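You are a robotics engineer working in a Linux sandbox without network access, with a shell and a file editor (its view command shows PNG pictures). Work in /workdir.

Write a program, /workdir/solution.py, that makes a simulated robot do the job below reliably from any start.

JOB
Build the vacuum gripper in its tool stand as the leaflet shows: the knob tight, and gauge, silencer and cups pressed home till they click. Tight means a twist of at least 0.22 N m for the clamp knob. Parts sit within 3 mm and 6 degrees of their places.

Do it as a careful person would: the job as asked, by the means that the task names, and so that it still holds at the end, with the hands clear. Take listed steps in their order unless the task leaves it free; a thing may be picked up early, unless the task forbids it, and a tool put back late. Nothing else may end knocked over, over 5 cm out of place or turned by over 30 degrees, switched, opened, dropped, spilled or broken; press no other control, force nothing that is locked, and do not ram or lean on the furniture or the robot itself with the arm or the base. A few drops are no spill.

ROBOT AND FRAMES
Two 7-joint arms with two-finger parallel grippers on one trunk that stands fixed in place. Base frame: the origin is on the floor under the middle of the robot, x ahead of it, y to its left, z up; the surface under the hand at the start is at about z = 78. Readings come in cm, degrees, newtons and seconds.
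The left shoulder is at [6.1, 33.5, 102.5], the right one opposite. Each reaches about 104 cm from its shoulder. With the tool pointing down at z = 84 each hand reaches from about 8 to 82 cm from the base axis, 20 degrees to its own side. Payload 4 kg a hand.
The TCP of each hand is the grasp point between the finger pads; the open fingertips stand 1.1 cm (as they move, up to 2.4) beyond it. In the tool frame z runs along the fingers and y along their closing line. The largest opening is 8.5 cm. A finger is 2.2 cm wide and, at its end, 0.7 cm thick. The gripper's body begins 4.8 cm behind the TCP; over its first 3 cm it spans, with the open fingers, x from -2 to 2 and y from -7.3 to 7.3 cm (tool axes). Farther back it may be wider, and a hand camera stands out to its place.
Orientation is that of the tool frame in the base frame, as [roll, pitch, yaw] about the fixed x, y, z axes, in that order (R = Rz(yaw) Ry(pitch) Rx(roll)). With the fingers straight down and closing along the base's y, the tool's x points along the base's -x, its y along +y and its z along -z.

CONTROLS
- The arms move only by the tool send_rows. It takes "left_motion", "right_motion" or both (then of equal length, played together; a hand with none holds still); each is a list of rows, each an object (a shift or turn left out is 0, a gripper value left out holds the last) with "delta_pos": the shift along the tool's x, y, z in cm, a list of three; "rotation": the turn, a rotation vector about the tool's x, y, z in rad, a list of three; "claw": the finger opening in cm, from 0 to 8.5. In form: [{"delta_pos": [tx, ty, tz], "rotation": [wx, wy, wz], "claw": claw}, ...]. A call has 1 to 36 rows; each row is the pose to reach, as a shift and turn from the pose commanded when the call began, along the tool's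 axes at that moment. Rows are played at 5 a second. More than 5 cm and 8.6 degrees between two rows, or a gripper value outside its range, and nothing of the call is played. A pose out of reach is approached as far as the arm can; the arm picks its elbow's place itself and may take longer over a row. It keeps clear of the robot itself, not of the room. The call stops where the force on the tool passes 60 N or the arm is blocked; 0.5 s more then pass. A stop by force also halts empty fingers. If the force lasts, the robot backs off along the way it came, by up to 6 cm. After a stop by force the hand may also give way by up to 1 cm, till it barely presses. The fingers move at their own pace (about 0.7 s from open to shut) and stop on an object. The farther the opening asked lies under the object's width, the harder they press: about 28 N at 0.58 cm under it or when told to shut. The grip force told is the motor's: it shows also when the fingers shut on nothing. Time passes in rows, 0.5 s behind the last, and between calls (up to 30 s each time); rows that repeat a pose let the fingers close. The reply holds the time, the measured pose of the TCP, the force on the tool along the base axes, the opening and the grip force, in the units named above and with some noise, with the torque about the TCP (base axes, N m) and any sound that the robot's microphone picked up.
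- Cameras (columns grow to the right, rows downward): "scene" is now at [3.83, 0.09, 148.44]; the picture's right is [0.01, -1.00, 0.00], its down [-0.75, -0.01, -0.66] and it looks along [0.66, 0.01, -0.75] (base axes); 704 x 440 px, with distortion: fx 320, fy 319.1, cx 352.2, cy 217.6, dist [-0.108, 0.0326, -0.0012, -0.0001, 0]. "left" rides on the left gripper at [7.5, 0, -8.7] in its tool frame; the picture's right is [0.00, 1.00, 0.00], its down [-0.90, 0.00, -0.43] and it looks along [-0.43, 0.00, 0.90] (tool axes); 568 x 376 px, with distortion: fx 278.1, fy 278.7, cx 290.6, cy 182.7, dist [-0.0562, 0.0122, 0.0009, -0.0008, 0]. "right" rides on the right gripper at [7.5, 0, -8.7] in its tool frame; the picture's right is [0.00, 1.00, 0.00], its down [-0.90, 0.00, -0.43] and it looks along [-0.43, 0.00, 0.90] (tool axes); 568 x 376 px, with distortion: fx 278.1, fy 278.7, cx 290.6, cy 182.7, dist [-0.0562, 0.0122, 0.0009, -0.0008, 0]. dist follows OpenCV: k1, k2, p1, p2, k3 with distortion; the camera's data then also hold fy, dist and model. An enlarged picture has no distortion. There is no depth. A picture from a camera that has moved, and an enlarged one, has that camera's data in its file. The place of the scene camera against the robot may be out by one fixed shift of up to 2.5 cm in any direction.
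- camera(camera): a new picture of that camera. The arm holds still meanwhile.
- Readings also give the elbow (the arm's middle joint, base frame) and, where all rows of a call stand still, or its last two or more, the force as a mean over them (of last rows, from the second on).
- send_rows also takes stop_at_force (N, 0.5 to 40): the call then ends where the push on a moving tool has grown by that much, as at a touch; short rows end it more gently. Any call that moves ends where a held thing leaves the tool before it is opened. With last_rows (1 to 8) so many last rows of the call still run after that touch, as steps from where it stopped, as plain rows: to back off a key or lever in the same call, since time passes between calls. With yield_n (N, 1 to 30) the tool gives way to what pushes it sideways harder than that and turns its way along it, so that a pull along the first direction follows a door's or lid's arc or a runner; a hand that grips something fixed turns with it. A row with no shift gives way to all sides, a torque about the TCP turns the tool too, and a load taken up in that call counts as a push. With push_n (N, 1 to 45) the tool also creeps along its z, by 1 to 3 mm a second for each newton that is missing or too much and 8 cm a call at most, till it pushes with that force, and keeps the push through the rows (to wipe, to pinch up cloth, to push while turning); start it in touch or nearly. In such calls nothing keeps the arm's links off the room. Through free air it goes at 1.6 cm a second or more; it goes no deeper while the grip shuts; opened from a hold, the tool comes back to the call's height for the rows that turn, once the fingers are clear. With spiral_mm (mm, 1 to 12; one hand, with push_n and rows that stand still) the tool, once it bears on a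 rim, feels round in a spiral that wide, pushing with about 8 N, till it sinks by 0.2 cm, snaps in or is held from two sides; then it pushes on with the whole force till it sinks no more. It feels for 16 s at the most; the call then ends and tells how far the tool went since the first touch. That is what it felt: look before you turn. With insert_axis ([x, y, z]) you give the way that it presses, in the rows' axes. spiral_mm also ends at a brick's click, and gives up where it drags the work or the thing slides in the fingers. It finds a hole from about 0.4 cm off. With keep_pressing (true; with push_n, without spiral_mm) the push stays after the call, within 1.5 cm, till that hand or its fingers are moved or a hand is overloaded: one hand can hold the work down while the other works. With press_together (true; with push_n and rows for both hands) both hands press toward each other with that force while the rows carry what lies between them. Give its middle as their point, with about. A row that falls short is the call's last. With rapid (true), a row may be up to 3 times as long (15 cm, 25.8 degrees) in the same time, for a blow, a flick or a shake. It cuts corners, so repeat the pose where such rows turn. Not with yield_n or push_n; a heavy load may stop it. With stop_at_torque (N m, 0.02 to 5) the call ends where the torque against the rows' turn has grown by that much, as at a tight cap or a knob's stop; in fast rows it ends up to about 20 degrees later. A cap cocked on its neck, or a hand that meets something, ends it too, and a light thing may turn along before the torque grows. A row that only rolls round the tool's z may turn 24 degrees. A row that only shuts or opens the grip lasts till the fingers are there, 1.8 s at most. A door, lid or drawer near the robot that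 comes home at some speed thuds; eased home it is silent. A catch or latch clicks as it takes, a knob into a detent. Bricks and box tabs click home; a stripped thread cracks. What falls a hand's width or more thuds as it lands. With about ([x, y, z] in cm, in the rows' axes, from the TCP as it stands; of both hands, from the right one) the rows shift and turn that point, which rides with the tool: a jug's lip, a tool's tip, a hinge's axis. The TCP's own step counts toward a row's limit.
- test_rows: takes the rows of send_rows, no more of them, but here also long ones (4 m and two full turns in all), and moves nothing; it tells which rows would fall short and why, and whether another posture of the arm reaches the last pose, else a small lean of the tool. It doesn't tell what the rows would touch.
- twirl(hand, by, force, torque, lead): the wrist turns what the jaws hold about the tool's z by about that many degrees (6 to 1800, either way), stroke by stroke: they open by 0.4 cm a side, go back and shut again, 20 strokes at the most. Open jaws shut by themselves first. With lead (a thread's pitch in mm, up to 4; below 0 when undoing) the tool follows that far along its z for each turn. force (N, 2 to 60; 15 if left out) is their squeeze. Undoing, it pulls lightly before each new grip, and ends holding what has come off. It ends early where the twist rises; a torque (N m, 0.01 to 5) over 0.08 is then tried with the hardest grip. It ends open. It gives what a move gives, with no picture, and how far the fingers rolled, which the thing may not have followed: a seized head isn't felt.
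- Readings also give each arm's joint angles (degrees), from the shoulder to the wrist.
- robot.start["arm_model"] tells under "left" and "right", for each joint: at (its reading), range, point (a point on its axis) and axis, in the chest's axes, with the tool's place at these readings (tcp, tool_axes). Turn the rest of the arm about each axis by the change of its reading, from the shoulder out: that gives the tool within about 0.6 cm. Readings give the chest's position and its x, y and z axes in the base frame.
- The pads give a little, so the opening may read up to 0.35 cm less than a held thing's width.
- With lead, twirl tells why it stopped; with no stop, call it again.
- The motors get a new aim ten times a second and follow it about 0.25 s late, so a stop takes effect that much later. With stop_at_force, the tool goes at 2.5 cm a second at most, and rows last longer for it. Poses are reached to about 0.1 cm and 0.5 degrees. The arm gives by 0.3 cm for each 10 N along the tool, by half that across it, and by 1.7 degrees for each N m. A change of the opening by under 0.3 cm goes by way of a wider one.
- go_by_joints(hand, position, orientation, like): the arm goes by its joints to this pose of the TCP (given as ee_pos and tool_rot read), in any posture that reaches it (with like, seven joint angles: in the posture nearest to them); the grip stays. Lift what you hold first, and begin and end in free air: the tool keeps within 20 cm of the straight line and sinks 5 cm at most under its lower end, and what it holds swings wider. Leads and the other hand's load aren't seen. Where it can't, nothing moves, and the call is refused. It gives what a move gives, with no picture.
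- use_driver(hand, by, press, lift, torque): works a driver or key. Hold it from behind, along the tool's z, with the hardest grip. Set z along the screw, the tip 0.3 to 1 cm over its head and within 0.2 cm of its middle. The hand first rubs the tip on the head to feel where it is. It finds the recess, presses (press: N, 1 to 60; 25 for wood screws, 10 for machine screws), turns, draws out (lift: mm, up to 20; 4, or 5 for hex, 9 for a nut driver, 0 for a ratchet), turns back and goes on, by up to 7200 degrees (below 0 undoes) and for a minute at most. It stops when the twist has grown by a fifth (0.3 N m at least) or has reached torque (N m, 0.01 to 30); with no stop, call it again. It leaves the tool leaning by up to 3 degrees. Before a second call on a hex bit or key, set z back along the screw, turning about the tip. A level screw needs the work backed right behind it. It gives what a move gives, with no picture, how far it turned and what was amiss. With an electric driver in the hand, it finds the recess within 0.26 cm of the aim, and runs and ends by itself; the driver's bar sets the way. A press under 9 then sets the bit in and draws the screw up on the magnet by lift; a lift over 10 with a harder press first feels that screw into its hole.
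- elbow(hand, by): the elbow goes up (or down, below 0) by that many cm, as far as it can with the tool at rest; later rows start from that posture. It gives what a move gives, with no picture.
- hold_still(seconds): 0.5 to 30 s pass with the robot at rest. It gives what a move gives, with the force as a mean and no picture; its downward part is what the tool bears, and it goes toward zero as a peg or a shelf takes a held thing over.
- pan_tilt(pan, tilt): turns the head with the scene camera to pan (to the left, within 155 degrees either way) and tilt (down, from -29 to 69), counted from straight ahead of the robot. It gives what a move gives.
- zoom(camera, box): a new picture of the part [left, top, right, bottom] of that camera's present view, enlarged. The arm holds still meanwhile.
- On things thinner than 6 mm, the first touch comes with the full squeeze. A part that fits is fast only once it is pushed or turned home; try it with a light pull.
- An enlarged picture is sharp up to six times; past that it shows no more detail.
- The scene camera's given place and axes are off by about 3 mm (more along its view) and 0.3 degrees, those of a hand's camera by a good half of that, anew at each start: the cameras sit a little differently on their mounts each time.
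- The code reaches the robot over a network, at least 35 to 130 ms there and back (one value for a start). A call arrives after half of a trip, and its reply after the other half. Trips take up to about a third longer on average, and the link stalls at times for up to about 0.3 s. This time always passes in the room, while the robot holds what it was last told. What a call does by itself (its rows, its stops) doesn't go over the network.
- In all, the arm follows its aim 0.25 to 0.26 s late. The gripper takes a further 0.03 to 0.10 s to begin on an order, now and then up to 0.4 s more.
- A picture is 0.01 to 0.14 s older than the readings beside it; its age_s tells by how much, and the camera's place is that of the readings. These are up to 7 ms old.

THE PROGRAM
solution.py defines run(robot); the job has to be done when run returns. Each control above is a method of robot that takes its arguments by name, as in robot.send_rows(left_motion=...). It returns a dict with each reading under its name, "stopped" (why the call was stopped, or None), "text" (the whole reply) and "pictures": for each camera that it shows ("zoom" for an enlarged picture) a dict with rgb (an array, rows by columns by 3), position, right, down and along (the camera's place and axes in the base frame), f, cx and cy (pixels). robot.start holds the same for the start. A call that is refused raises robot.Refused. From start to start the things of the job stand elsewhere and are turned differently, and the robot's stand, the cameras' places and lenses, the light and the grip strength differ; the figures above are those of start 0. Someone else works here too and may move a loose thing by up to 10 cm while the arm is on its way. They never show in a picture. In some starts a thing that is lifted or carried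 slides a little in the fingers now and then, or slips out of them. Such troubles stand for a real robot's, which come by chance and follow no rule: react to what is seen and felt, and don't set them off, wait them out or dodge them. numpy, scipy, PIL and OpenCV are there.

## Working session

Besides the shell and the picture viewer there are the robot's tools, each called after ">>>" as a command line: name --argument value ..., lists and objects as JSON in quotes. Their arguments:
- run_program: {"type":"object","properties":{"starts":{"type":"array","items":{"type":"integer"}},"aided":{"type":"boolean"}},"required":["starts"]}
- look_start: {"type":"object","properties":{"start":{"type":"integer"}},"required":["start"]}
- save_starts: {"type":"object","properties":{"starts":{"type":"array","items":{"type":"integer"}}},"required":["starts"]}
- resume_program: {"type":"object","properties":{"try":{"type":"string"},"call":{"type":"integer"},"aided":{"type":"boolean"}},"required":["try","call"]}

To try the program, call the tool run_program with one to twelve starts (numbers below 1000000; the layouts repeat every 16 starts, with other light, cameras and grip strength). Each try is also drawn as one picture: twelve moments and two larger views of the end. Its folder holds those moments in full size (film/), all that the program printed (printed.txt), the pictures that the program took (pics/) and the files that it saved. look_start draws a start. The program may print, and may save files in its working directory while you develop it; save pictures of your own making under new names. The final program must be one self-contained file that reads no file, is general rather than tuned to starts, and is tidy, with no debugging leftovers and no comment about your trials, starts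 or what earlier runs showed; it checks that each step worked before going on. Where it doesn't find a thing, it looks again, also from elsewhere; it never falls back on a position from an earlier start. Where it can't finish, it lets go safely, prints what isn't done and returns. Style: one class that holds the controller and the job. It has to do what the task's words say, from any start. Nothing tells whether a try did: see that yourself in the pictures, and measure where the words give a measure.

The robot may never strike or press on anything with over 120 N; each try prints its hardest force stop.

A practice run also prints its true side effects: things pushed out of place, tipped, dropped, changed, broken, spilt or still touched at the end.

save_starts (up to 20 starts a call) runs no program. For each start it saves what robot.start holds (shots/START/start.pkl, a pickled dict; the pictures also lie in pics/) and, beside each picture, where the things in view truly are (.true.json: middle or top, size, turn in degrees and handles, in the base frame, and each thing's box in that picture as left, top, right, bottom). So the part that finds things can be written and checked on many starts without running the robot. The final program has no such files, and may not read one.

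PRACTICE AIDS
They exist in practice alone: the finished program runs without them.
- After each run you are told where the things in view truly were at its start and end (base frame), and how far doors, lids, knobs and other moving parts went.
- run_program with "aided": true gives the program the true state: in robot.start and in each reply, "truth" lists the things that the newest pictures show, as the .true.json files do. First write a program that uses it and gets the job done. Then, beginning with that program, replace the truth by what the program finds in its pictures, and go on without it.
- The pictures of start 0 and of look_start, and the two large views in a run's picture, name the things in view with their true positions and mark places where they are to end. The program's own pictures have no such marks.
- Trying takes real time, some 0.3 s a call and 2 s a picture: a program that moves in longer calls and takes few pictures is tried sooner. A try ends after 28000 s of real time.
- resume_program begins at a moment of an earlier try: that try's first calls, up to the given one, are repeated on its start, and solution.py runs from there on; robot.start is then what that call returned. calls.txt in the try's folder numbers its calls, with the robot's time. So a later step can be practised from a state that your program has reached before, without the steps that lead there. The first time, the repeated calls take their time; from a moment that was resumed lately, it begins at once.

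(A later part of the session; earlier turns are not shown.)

>>> run_program --starts '[296,297,298,299]'

```text
start 296: the program ran to its end; ended at 854 s after 437 calls; force stops 0; side effects: none; picture: runs/046_start296/film.png
truly, at the start (base frame, cm): tool stand middle [58.9, 1.6, 78.8], turned 25.0 degrees; tool flange middle [54.8, 17.3, 81.8], turned -90.0 degrees; ejector block middle [55.1, 29.8, 79.9], turned -110.0 degrees; black cross arm middle [68.3, 26.5, 80.5], turned -90.0 degrees; orange cross arm middle [61.6, 26.5, 80.5], turned -90.0 degrees; spacer sleeve middle [62.2, -29.3, 79.3], turned -149.0 degrees; spacer sleeve middle [48.2, -10.0, 78.9], turned -51.0 degrees; spacer sleeve middle [50.6, -42.1, 79.3], turned 91.0 degrees; spacer sleeve middle [60.9, -34.3, 79.3], turned 98.0 degrees; clamp knob middle [74.5, 3.7, 79.0], turned 176.0 degrees; vacuum gauge middle [67.0, -22.4, 80.4], turned 103.0 degrees; bronze silencer middle [57.1, -29.2, 80.5], turned 103.0 degrees; suction cup middle [64.3, -12.4, 79.3], turned 128.0 degrees; suction cup middle [78.5, -20.0, 79.3], turned -42.0 degrees; suction cup middle [66.1, -34.8, 79.7], turned -127.0 degrees; suction cup middle [71.2, -29.2, 79.7], turned 101.0 degrees
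truly, at the end (base frame, cm): tool stand middle [58.9, 1.6, 78.8], turned 25.0 degrees; tool flange middle [59.0, 1.6, 82.2], turned 26.0 degrees; ejector block middle [59.0, 1.6, 81.7], turned 26.0 degrees; black cross arm middle [59.0, 1.7, 84.7], turned 70.0 degrees; orange cross arm middle [59.0, 1.7, 84.7], turned -20.0 degrees; spacer sleeve middle [65.7, -0.9, 84.9], turned -98.0 degrees; spacer sleeve middle [52.2, 4.2, 84.9], turned -28.0 degrees; spacer sleeve middle [61.5, 8.5, 84.9], turned -107.0 degrees; spacer sleeve middle [56.6, -5.1, 84.9], turned 78.0 degrees; clamp knob middle [59.0, 1.6, 84.9], turned 160.0 degrees; vacuum gauge middle [54.0, -0.8, 83.6], turned 27.0 degrees; bronze silencer middle [64.1, 4.0, 83.7], turned -2.0 degrees; suction cup middle [56.5, -5.1, 87.2], turned 123.0 degrees; suction cup middle [61.5, 8.4, 87.2], turned -45.0 degrees; suction cup middle [52.2, 4.2, 87.2], turned 33.0 degrees; suction cup middle [65.7, -0.8, 87.2], turned 141.0 degrees
The tool flange is in its place.
The ejector block is in its place.
The black cross arm is in its place.
The orange cross arm is in its place.
The clamp knob is in its place.
The vacuum gauge is in its place.
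The silencer is in its place.
The spacer sleeve is in its place.
The spacer sleeve is in its place.
The spacer sleeve is in its place.
The spacer sleeve is in its place.
The suction cup is in its place.
The suction cup is in its place.
The suction cup is in its place.
The suction cup is in its place.
The vacuum gripper is built.

start 297: the program ran to its end; ended at 1018 s after 537 calls; force stops 0; side effects: none; picture: runs/046_start297/film.png
truly, at the start (base frame, cm): tool stand middle [69.7, 9.8, 78.8], turned 88.0 degrees; tool flange middle [80.1, 31.1, 81.7], turned 21.0 degrees; ejector block middle [58.1, 44.7, 79.9], turned 104.0 degrees; black cross arm middle [73.3, 40.1, 80.5], turned -92.0 degrees; orange cross arm middle [66.6, 40.3, 80.5], turned -92.0 degrees; spacer sleeve middle [79.8, 6.1, 78.9], turned -121.0 degrees; spacer sleeve middle [55.5, 22.3, 78.9], turned -96.0 degrees; spacer sleeve middle [70.5, -21.5, 79.3], turned 20.0 degrees; spacer sleeve middle [61.0, -7.6, 79.3], turned 78.0 degrees; clamp knob middle [81.7, -4.7, 78.9], turned -9.0 degrees; vacuum gauge middle [75.7, -24.7, 80.4], turned -94.0 degrees; bronze silencer middle [68.7, -5.3, 79.3], turned -180.0 degrees; suction cup middle [53.0, 13.7, 79.3], turned 24.0 degrees; suction cup middle [59.8, 7.2, 79.3], turned 80.0 degrees; suction cup middle [65.5, -22.5, 79.7], turned 41.0 degrees; suction cup middle [72.6, -17.2, 79.7], turned -173.0 degrees
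truly, at the end (base frame, cm): tool stand middle [69.7, 9.8, 78.8], turned 88.0 degrees; tool flange middle [69.7, 9.8, 82.2], turned 89.0 degrees; ejector block middle [69.7, 9.8, 81.7], turned 88.0 degrees; black cross arm middle [69.7, 9.8, 84.7], turned 133.0 degrees; orange cross arm middle [69.7, 9.8, 84.7], turned -137.0 degrees; spacer sleeve middle [75.0, 14.7, 84.9], turned -107.0 degrees; spacer sleeve middle [64.8, 15.0, 84.9], turned -40.0 degrees; spacer sleeve middle [74.7, 4.5, 84.9], turned 18.0 degrees; spacer sleeve middle [64.5, 4.8, 84.9], turned 0.0 degrees; clamp knob middle [69.7, 9.8, 84.9], turned -74.0 degrees; vacuum gauge middle [69.5, 4.2, 83.6], turned 88.0 degrees; bronze silencer middle [69.9, 15.4, 83.7], turned -148.0 degrees; suction cup middle [64.5, 4.9, 87.2], turned 7.0 degrees; suction cup middle [64.8, 15.0, 87.2], turned 93.0 degrees; suction cup middle [75.0, 14.7, 87.2], turned -6.0 degrees; suction cup middle [74.6, 4.5, 87.2], turned -160.0 degrees
The tool flange is in its place.
The ejector block is in its place.
The black cross arm is in its place.
The orange cross arm is in its place.
The clamp knob is in its place.
The vacuum gauge is in its place.
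Trouble: the silencer is not where it was seen.
The silencer is in its place.
The spacer sleeve is in its place.
The spacer sleeve is in its place.
The spacer sleeve is in its place.
The spacer sleeve is in its place.
The suction cup is in its place.
The suction cup is in its place.
The suction cup is in its place.
The suction cup is in its place.
The vacuum gripper is built.

start 298: the program ran to its end; ended at 865 s after 467 calls; force stops 0; side effects: none; picture: runs/046_start298/film.png
truly, at the start (base frame, cm): tool stand middle [69.0, 6.4, 78.8], turned 98.0 degrees; tool flange middle [47.9, 15.2, 81.4], turned 43.0 degrees; ejector block middle [58.8, 36.1, 79.9], turned -90.0 degrees; black cross arm middle [73.3, 31.5, 80.5], turned -90.0 degrees; orange cross arm middle [66.6, 31.5, 80.5], turned -90.0 degrees; spacer sleeve middle [76.3, -26.3, 79.3], turned 150.0 degrees; spacer sleeve middle [51.3, -12.4, 78.9], turned 134.0 degrees; spacer sleeve middle [60.6, -34.6, 79.3], turned -149.0 degrees; spacer sleeve middle [52.9, -29.1, 78.9], turned -47.0 degrees; clamp knob middle [57.7, 0.1, 78.9], turned 33.0 degrees; vacuum gauge middle [68.5, -24.5, 80.4], turned 119.0 degrees; bronze silencer middle [62.8, -16.6, 80.5], turned -26.0 degrees; suction cup middle [64.9, -6.9, 79.3], turned -41.0 degrees; suction cup middle [54.9, -7.3, 79.3], turned -169.0 degrees; suction cup middle [73.0, -15.3, 79.7], turned 42.0 degrees; suction cup middle [61.1, -27.3, 79.7], turned -168.0 degrees
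truly, at the end (base frame, cm): tool stand middle [69.0, 6.4, 78.8], turned 98.0 degrees; tool flange middle [69.0, 6.4, 82.2], turned 97.0 degrees; ejector block middle [69.1, 6.4, 81.7], turned 98.0 degrees; black cross arm middle [69.1, 6.4, 84.7], turned -36.0 degrees; orange cross arm middle [69.1, 6.4, 84.7], turned -128.0 degrees; spacer sleeve middle [73.5, 12.1, 84.9], turned -157.0 degrees; spacer sleeve middle [63.3, 10.6, 84.9], turned 171.0 degrees; spacer sleeve middle [64.8, 0.7, 84.9], turned 143.0 degrees; spacer sleeve middle [74.9, 2.1, 84.9], turned 143.0 degrees; clamp knob middle [69.0, 6.4, 84.9], turned 84.0 degrees; vacuum gauge middle [69.8, 0.8, 83.6], turned 96.0 degrees; bronze silencer middle [68.3, 11.9, 83.7], turned 12.0 degrees; suction cup middle [73.5, 12.1, 87.2], turned -48.0 degrees; suction cup middle [64.7, 0.7, 87.2], turned 138.0 degrees; suction cup middle [74.9, 2.1, 87.2], turned 125.0 degrees; suction cup middle [63.3, 10.6, 87.2], turned -173.0 degrees
The tool flange is in its place.
The ejector block is in its place.
Trouble: the hand was stopped above the black cross arm.
Trouble: the black cross arm slipped out of the fingers.
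The black cross arm is in its place.
The orange cross arm is in its place.
The clamp knob is in its place.
The vacuum gauge is in its place.
The silencer is in its place.
The spacer sleeve is in its place.
The spacer sleeve is in its place.
The spacer sleeve is in its place.
The spacer sleeve is in its place.
The suction cup is in its place.
The suction cup is in its place.
The suction cup is in its place.
The suction cup is in its place.
The vacuum gripper is built.

start 299: the program ran to its end; ended at 863 s after 446 calls; force stops 0; side effects: none; picture: runs/046_start299/film.png
truly, at the start (base frame, cm): tool stand middle [56.3, 6.8, 78.8], turned 74.0 degrees; tool flange middle [69.8, 14.0, 81.4], turned 177.0 degrees; ejector block middle [49.8, 40.6, 79.9], turned -90.0 degrees; black cross arm middle [74.8, 31.8, 80.1], turned -90.0 degrees; orange cross arm middle [57.6, 36.0, 80.5], turned -90.0 degrees; spacer sleeve middle [46.9, -5.7, 78.9], turned -146.0 degrees; spacer sleeve middle [61.4, -9.4, 79.3], turned -70.0 degrees; spacer sleeve middle [57.7, -5.5, 78.9], turned 145.0 degrees; spacer sleeve middle [56.7, -21.3, 79.3], turned -146.0 degrees; clamp knob middle [76.5, -2.0, 78.9], turned -177.0 degrees; vacuum gauge middle [67.9, -26.4, 80.4], turned -70.0 degrees; bronze silencer middle [61.2, -17.4, 80.5], turned -91.0 degrees; suction cup middle [55.5, -12.2, 79.7], turned -25.0 degrees; suction cup middle [70.8, -8.4, 79.7], turned 13.0 degrees; suction cup middle [52.2, -24.5, 79.7], turned -167.0 degrees; suction cup middle [63.1, -33.1, 79.7], turned 174.0 degrees
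truly, at the end (base frame, cm): tool stand middle [56.3, 6.8, 78.8], turned 74.0 degrees; tool flange middle [56.3, 6.8, 82.2], turned -105.0 degrees; ejector block middle [56.3, 6.8, 81.7], turned 75.0 degrees; black cross arm middle [56.3, 6.9, 84.7], turned 120.0 degrees; orange cross arm middle [56.3, 6.9, 84.7], turned -150.0 degrees; spacer sleeve middle [59.9, 0.7, 84.9], turned -131.0 degrees; spacer sleeve middle [50.0, 3.3, 84.9], turned 170.0 degrees; spacer sleeve middle [62.6, 10.5, 84.9], turned -96.0 degrees; spacer sleeve middle [52.7, 13.2, 84.9], turned -160.0 degrees; clamp knob middle [56.3, 6.8, 84.9], turned 169.0 degrees; vacuum gauge middle [54.8, 1.4, 83.6], turned 77.0 degrees; bronze silencer middle [57.8, 12.2, 83.7], turned -133.0 degrees; suction cup middle [59.9, 0.7, 87.2], turned 94.0 degrees; suction cup middle [62.5, 10.5, 87.2], turned 43.0 degrees; suction cup middle [52.7, 13.1, 87.2], turned 163.0 degrees; suction cup middle [50.0, 3.3, 87.2], turned -95.0 degrees
The tool flange is in its place.
The ejector block is in its place.
The black cross arm is in its place.
The orange cross arm is in its place.
The clamp knob is in its place.
The vacuum gauge is in its place.
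The silencer is in its place.
The spacer sleeve is in its place.
The spacer sleeve is in its place.
The spacer sleeve is in its place.
The spacer sleeve is in its place.
The suction cup is in its place.
The suction cup is in its place.
The suction cup is in its place.
The suction cup is in its place.
The vacuum gripper is built.
```

>>> run_program --starts '[300,301,302,303]'

```text
start 300: the program ran to its end; ended at 890 s after 457 calls; force stops 0; side effects: none; picture: runs/047_start300/film.png
truly, at the start (base frame, cm): tool stand middle [68.0, 10.3, 78.8], turned 87.0 degrees; tool flange middle [53.4, 10.7, 81.4], turned -168.0 degrees; ejector block middle [58.8, 41.1, 79.9], turned -90.0 degrees; black cross arm middle [83.0, 36.1, 80.1], turned 120.0 degrees; orange cross arm middle [66.6, 36.5, 80.5], turned -90.0 degrees; spacer sleeve middle [60.8, -4.0, 78.9], turned 68.0 degrees; spacer sleeve middle [52.7, -14.9, 78.9], turned -125.0 degrees; spacer sleeve middle [72.4, -7.9, 79.3], turned -25.0 degrees; spacer sleeve middle [59.5, -32.8, 79.3], turned -27.0 degrees; clamp knob middle [55.1, -1.7, 78.9], turned 55.0 degrees; vacuum gauge middle [73.2, -23.7, 80.4], turned -17.0 degrees; bronze silencer middle [70.2, -14.8, 80.5], turned 57.0 degrees; suction cup middle [52.6, -21.6, 79.3], turned -94.0 degrees; suction cup middle [77.3, 0.7, 79.3], turned -3.0 degrees; suction cup middle [74.5, -14.6, 79.7], turned -95.0 degrees; suction cup middle [63.3, -18.1, 79.7], turned 34.0 degrees
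truly, at the end (base frame, cm): tool stand middle [68.0, 10.3, 78.8], turned 87.0 degrees; tool flange middle [68.0, 10.3, 82.2], turned -93.0 degrees; ejector block middle [68.0, 10.2, 81.7], turned 87.0 degrees; black cross arm middle [68.0, 10.2, 84.7], turned 131.0 degrees; orange cross arm middle [68.0, 10.2, 84.7], turned 42.0 degrees; spacer sleeve middle [62.6, 5.4, 84.9], turned -176.0 degrees; spacer sleeve middle [73.5, 15.0, 84.9], turned 20.0 degrees; spacer sleeve middle [72.7, 4.8, 84.9], turned -87.0 degrees; spacer sleeve middle [63.3, 15.6, 84.9], turned 107.0 degrees; clamp knob middle [68.0, 10.3, 84.9], turned -70.0 degrees; vacuum gauge middle [67.7, 4.6, 83.6], turned 87.0 degrees; bronze silencer middle [68.3, 15.8, 83.7], turned 75.0 degrees; suction cup middle [72.8, 4.8, 87.2], turned 82.0 degrees; suction cup middle [73.4, 15.0, 87.2], turned 8.0 degrees; suction cup middle [63.2, 15.6, 87.2], turned -68.0 degrees; suction cup middle [62.6, 5.5, 87.2], turned 105.0 degrees
The tool flange is in its place.
The ejector block is in its place.
The black cross arm is in its place.
The orange cross arm is in its place.
The clamp knob is in its place.
The vacuum gauge is in its place.
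The silencer is in its place.
The spacer sleeve is in its place.
The spacer sleeve is in its place.
The spacer sleeve is in its place.
The spacer sleeve is in its place.
The suction cup is in its place.
The suction cup is in its place.
The suction cup is in its place.
The suction cup is in its place.
The vacuum gripper is built.

start 301: the program ran to its end; ended at 942 s after 482 calls; force stops 0; side effects: none; picture: runs/047_start301/film.png
truly, at the start (base frame, cm): tool stand middle [61.8, 6.0, 78.8], turned -92.0 degrees; tool flange middle [74.4, 13.0, 81.4], turned 92.0 degrees; ejector block middle [53.8, 36.1, 79.9], turned -90.0 degrees; black cross arm middle [66.4, 31.5, 80.5], turned -89.0 degrees; orange cross arm middle [61.6, 31.5, 80.5], turned -90.0 degrees; spacer sleeve middle [52.7, 6.3, 78.9], turned -14.0 degrees; spacer sleeve middle [53.4, -18.8, 79.3], turned 12.0 degrees; spacer sleeve middle [59.5, -17.9, 79.3], turned 58.0 degrees; spacer sleeve middle [61.8, -31.5, 79.3], turned -69.0 degrees; clamp knob middle [48.9, -0.3, 78.9], turned 62.0 degrees; vacuum gauge middle [47.0, -35.5, 79.2], turned -161.0 degrees; bronze silencer middle [46.6, -7.1, 80.1], turned -84.0 degrees; suction cup middle [69.4, -18.1, 79.7], turned -168.0 degrees; suction cup middle [77.7, 0.7, 79.4], turned 112.0 degrees; suction cup middle [59.6, -25.6, 79.7], turned -117.0 degrees; suction cup middle [69.1, -27.0, 79.7], turned -38.0 degrees
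truly, at the end (base frame, cm): tool stand middle [61.8, 6.0, 78.8], turned -92.0 degrees; tool flange middle [61.7, 6.0, 82.2], turned 88.0 degrees; ejector block middle [61.8, 6.0, 81.7], turned -93.0 degrees; black cross arm middle [61.8, 6.0, 84.7], turned -47.0 degrees; orange cross arm middle [61.7, 6.0, 84.7], turned 43.0 degrees; spacer sleeve middle [67.1, 10.8, 84.9], turned 74.0 degrees; spacer sleeve middle [66.7, 0.7, 84.9], turned 41.0 degrees; spacer sleeve middle [56.5, 1.2, 84.9], turned 41.0 degrees; spacer sleeve middle [56.9, 11.3, 84.9], turned -86.0 degrees; clamp knob middle [61.7, 6.0, 84.9], turned 117.0 degrees; vacuum gauge middle [62.0, 11.6, 83.6], turned -92.0 degrees; bronze silencer middle [61.5, 0.4, 83.7], turned 58.0 degrees; suction cup middle [56.9, 11.3, 87.2], turned -50.0 degrees; suction cup middle [67.0, 10.9, 87.2], turned 125.0 degrees; suction cup middle [56.4, 1.1, 87.2], turned 136.0 degrees; suction cup middle [66.6, 0.7, 87.2], turned 64.0 degrees
The tool flange is in its place.
The ejector block is in its place.
The black cross arm is in its place.
The orange cross arm is in its place.
The clamp knob is in its place.
The vacuum gauge is in its place.
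The silencer is in its place.
The spacer sleeve is in its place.
The spacer sleeve is in its place.
The spacer sleeve is in its place.
The spacer sleeve is in its place.
The suction cup is in its place.
The suction cup is in its place.
The suction cup is in its place.
The suction cup is in its place.
The vacuum gripper is built.

start 302: the program ran to its end; ended at 982 s after 473 calls; force stops 0; side effects: none; picture: runs/047_start302/film.png
truly, at the start (base frame, cm): tool stand middle [59.0, 10.9, 78.8], turned 46.0 degrees; tool flange middle [47.4, 29.3, 81.8], turned -157.0 degrees; ejector block middle [46.8, 44.8, 79.9], turned -83.0 degrees; black cross arm middle [71.9, 19.2, 80.1], turned -87.0 degrees; orange cross arm middle [60.3, 38.9, 80.5], turned 98.0 degrees; spacer sleeve middle [42.4, -9.0, 78.9], turned 167.0 degrees; spacer sleeve middle [43.1, 1.4, 78.9], turned -110.0 degrees; spacer sleeve middle [64.9, -23.8, 79.3], turned -20.0 degrees; spacer sleeve middle [60.2, -7.3, 79.3], turned 175.0 degrees; clamp knob middle [50.3, -4.1, 79.3], turned -105.0 degrees; vacuum gauge middle [53.1, -18.6, 80.4], turned 2.0 degrees; bronze silencer middle [55.7, -8.1, 80.5], turned 106.0 degrees; suction cup middle [58.4, -2.9, 79.7], turned 96.0 degrees; suction cup middle [41.7, 6.5, 79.3], turned -163.0 degrees; suction cup middle [64.7, -17.9, 79.7], turned -57.0 degrees; suction cup middle [53.1, -26.3, 79.7], turned 37.0 degrees
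truly, at the end (base frame, cm): tool stand middle [59.0, 10.9, 78.8], turned 46.0 degrees; tool flange middle [59.0, 10.9, 82.2], turned 46.0 degrees; ejector block middle [59.1, 10.9, 81.7], turned 46.0 degrees; black cross arm middle [59.0, 10.9, 84.7], turned 92.0 degrees; orange cross arm middle [59.0, 10.9, 84.7], turned 1.0 degrees; spacer sleeve middle [58.8, 18.1, 84.9], turned 169.0 degrees; spacer sleeve middle [66.2, 11.0, 84.9], turned -94.0 degrees; spacer sleeve middle [51.8, 10.9, 84.9], turned 100.0 degrees; spacer sleeve middle [59.3, 3.7, 84.9], turned -82.0 degrees; clamp knob middle [59.0, 10.9, 84.9], turned 179.0 degrees; vacuum gauge middle [55.2, 6.9, 83.6], turned 46.0 degrees; bronze silencer middle [63.0, 14.9, 83.7], turned -180.0 degrees; suction cup middle [58.8, 18.1, 87.2], turned -23.0 degrees; suction cup middle [51.8, 10.8, 87.2], turned -43.0 degrees; suction cup middle [66.2, 11.0, 87.2], turned -26.0 degrees; suction cup middle [59.3, 3.7, 87.2], turned -126.0 degrees
The tool flange is in its place.
The ejector block is in its place.
The black cross arm is in its place.
The orange cross arm is in its place.
The clamp knob is in its place.
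The vacuum gauge is in its place.
The silencer is in its place.
The spacer sleeve is in its place.
The spacer sleeve is in its place.
Trouble: the spacer sleeve slipped out of the fingers.
Trouble: the hand was stopped above the spacer sleeve.
The spacer sleeve is in its place.
The spacer sleeve is in its place.
The suction cup is in its place.
The suction cup is in its place.
The suction cup is in its place.
The suction cup is in its place.
The vacuum gripper is built.

start 303: the program ran to its end; ended at 845 s after 457 calls; force stops 0; side effects: none; picture: runs/047_start303/film.png
truly, at the start (base frame, cm): tool stand middle [62.1, -0.4, 78.8], turned -92.0 degrees; tool flange middle [54.8, 17.3, 81.8], turned -90.0 degrees; ejector block middle [53.8, 31.1, 79.9], turned -90.0 degrees; black cross arm middle [46.3, 3.5, 80.1], turned -59.0 degrees; orange cross arm middle [77.3, 27.6, 80.1], turned -78.0 degrees; spacer sleeve middle [46.4, -13.5, 78.9], turned -50.0 degrees; spacer sleeve middle [65.5, -32.7, 79.3], turned 5.0 degrees; spacer sleeve middle [67.9, -23.5, 79.3], turned -153.0 degrees; spacer sleeve middle [48.0, -35.8, 78.9], turned -130.0 degrees; clamp knob middle [71.7, 5.2, 78.9], turned 136.0 degrees; vacuum gauge middle [71.4, -34.3, 80.4], turned -109.0 degrees; bronze silencer middle [63.3, -12.6, 80.1], turned -29.0 degrees; suction cup middle [58.9, -31.7, 79.7], turned -68.0 degrees; suction cup middle [73.1, -15.6, 79.5], turned -34.0 degrees; suction cup middle [56.2, -38.8, 79.7], turned -141.0 degrees; suction cup middle [63.0, -41.2, 79.7], turned -160.0 degrees
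truly, at the end (base frame, cm): tool stand middle [62.1, -0.4, 78.8], turned -92.0 degrees; tool flange middle [62.1, -0.4, 82.2], turned -93.0 degrees; ejector block middle [62.1, -0.4, 81.7], turned -92.0 degrees; black cross arm middle [62.1, -0.4, 84.7], turned -46.0 degrees; orange cross arm middle [62.2, -0.4, 84.7], turned 44.0 degrees; spacer sleeve middle [57.0, -5.3, 84.9], turned -7.0 degrees; spacer sleeve middle [57.2, 4.7, 84.9], turned -60.0 degrees; spacer sleeve middle [67.2, -5.6, 84.9], turned -166.0 degrees; spacer sleeve middle [67.4, 4.5, 84.9], turned -101.0 degrees; clamp knob middle [62.1, -0.4, 84.9], turned 97.0 degrees; vacuum gauge middle [62.3, 5.2, 83.6], turned -95.0 degrees; bronze silencer middle [61.9, -6.0, 83.7], turned -106.0 degrees; suction cup middle [57.0, -5.4, 87.2], turned -159.0 degrees; suction cup middle [67.4, 4.6, 87.2], turned -50.0 degrees; suction cup middle [57.2, 4.8, 87.2], turned -97.0 degrees; suction cup middle [67.1, -5.6, 87.2], turned -162.0 degrees
The tool flange is in its place.
The ejector block is in its place.
The black cross arm is in its place.
Trouble: the orange cross arm is not seen in its place.
The orange cross arm is in its place.
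The clamp knob is in its place.
The vacuum gauge is in its place.
The silencer is in its place.
The spacer sleeve is in its place.
The spacer sleeve is in its place.
The spacer sleeve is in its place.
The spacer sleeve is in its place.
The suction cup is in its place.
The suction cup is in its place.
The suction cup is in its place.
The suction cup is in its place.
The vacuum gripper is built.
```

```bash
cd /workdir; md5sum solution.py runs/04[4-7]_*/solution.py | cut -c1-32 | sort | uniq -c; grep -h Trouble runs/04[4-7]_*/printed.txt; for r in runs/04[4-7]_*; do echo -n "$r twirls $(grep -c twirl $r/calls.txt); "; done; echo; grep -n "^import\|^from\|^class " solution.py; grep -n -i "trial\|start [0-9]\|earlier run\|debug\|TODO\|imwrite\|\.save(" solution.py; grep -n "print(" solution.py; grep -n "^TIGHT\|TIGHT *=" solution.py
```

```text
     17 e3a995051f6ee7f841637c0edd59d794
Trouble: the orange cross arm was not gripped.
Trouble: the clamp knob was not gripped.
Trouble: the spacer sleeve was not gripped.
Trouble: the silencer is not where it was seen.
Trouble: the hand was stopped above the black cross arm.
Trouble: the black cross arm slipped out of the fingers.
Trouble: the spacer sleeve slipped out of the fingers.
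Trouble: the hand was stopped above the spacer sleeve.
Trouble: the orange cross arm is not seen in its place.
runs/044_start288 twirls 3; runs/044_start289 twirls 3; runs/044_start290 twirls 3; runs/044_start291 twirls 3; runs/045_start292 twirls 3; runs/045_start293 twirls 3; runs/045_start294 twirls 3; runs/045_start295 twirls 3; runs/046_start296 twirls 3; runs/046_start297 twirls 3; runs/046_start298 twirls 3; runs/046_start299 twirls 3; runs/047_start300 twirls 3; runs/047_start301 twirls 3; runs/047_start302 twirls 3; runs/047_start303 twirls 3; 
7:from functools import lru_cache
8:from types import SimpleNamespace as Bag
10:import cv2
11:import numpy as np
12:from scipy.optimize import least_squares
13:from scipy.spatial import ConvexHull, cKDTree
14:from scipy.spatial.transform import Rotation
1039:class GripperBuilder:
1439:                print('The tool stand has been moved.')
1787:                    print('Not done: the vacuum gauge does not face as in the leaflet.')
1789:                print(f'The {part.name} is in its place.')
1876:            print(f'Trouble: {error}.')
1896:        print(f'Not done: {", ".join(missing)}.' if missing else 'The vacuum gripper is built.')
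362:THREAD_LEAD, THREAD_TRAVEL, TIGHT = 1.25, 0.8, 0.34  # mm a turn, cm, N m
```

View /workdir/runs/046_start298/film.png

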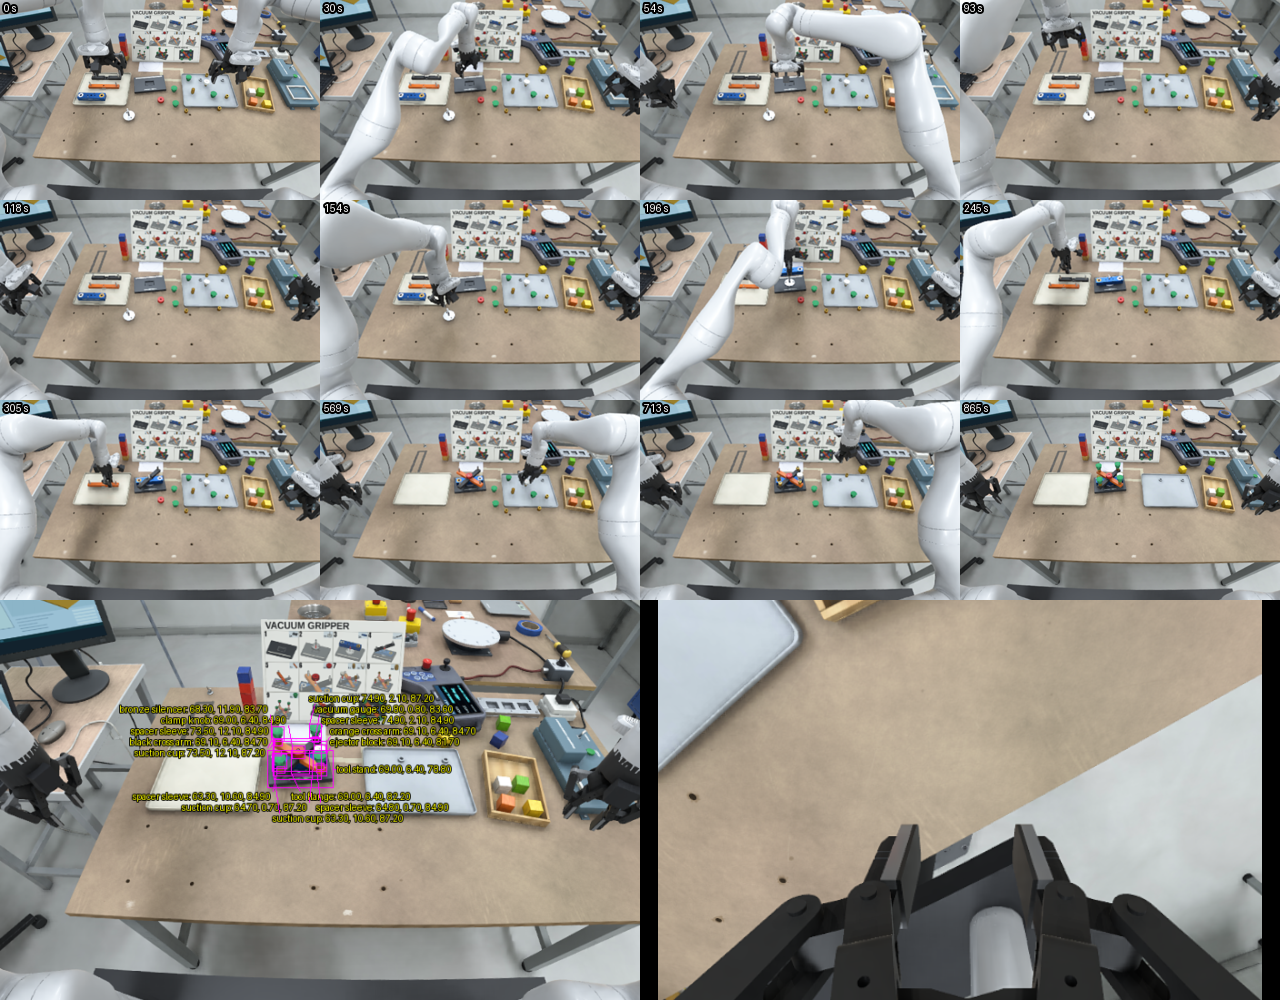

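View /workdir/runs/047_start302/film.png

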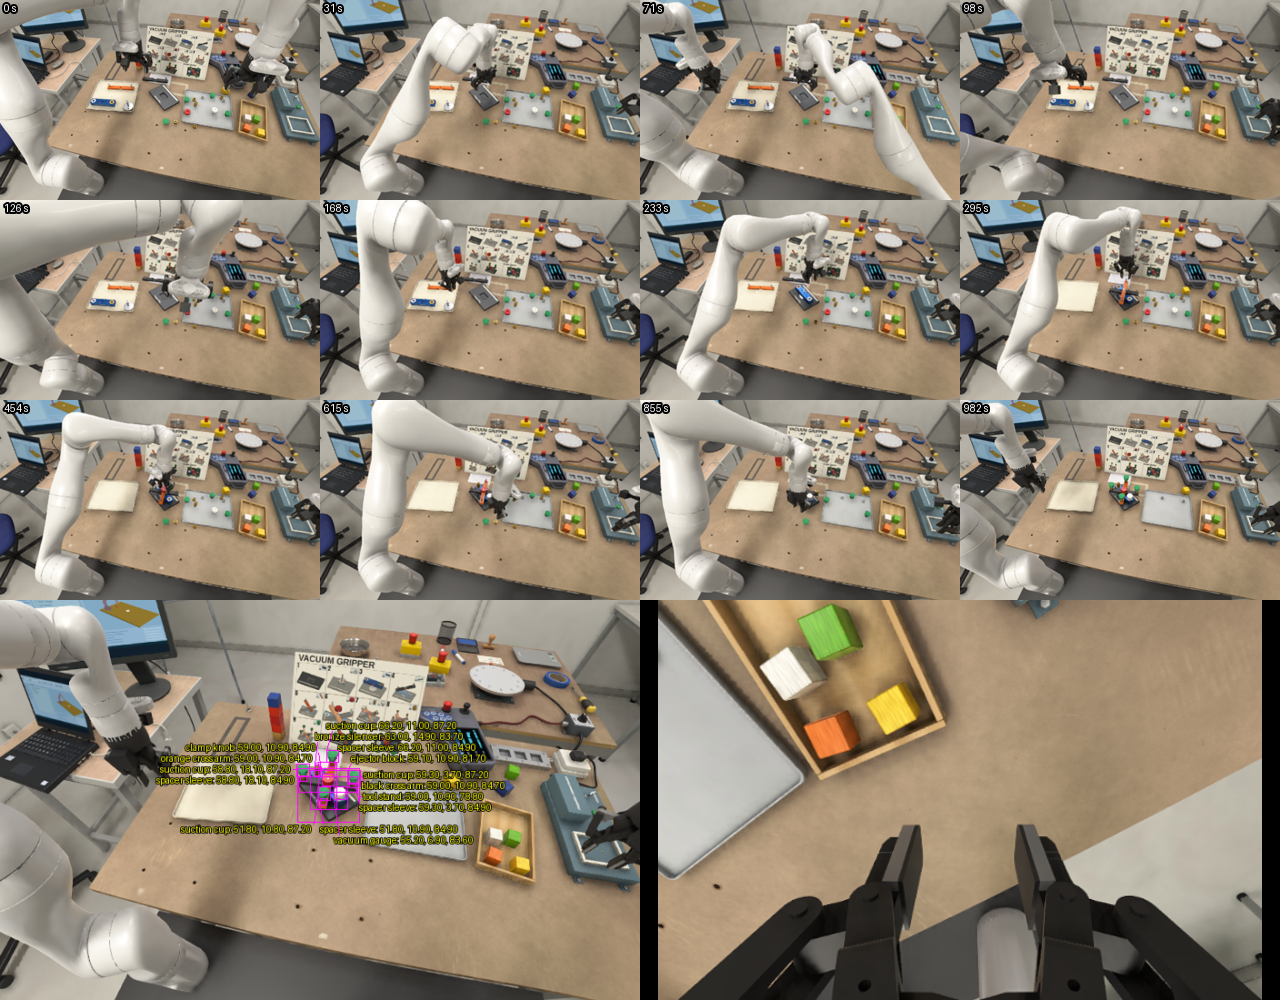

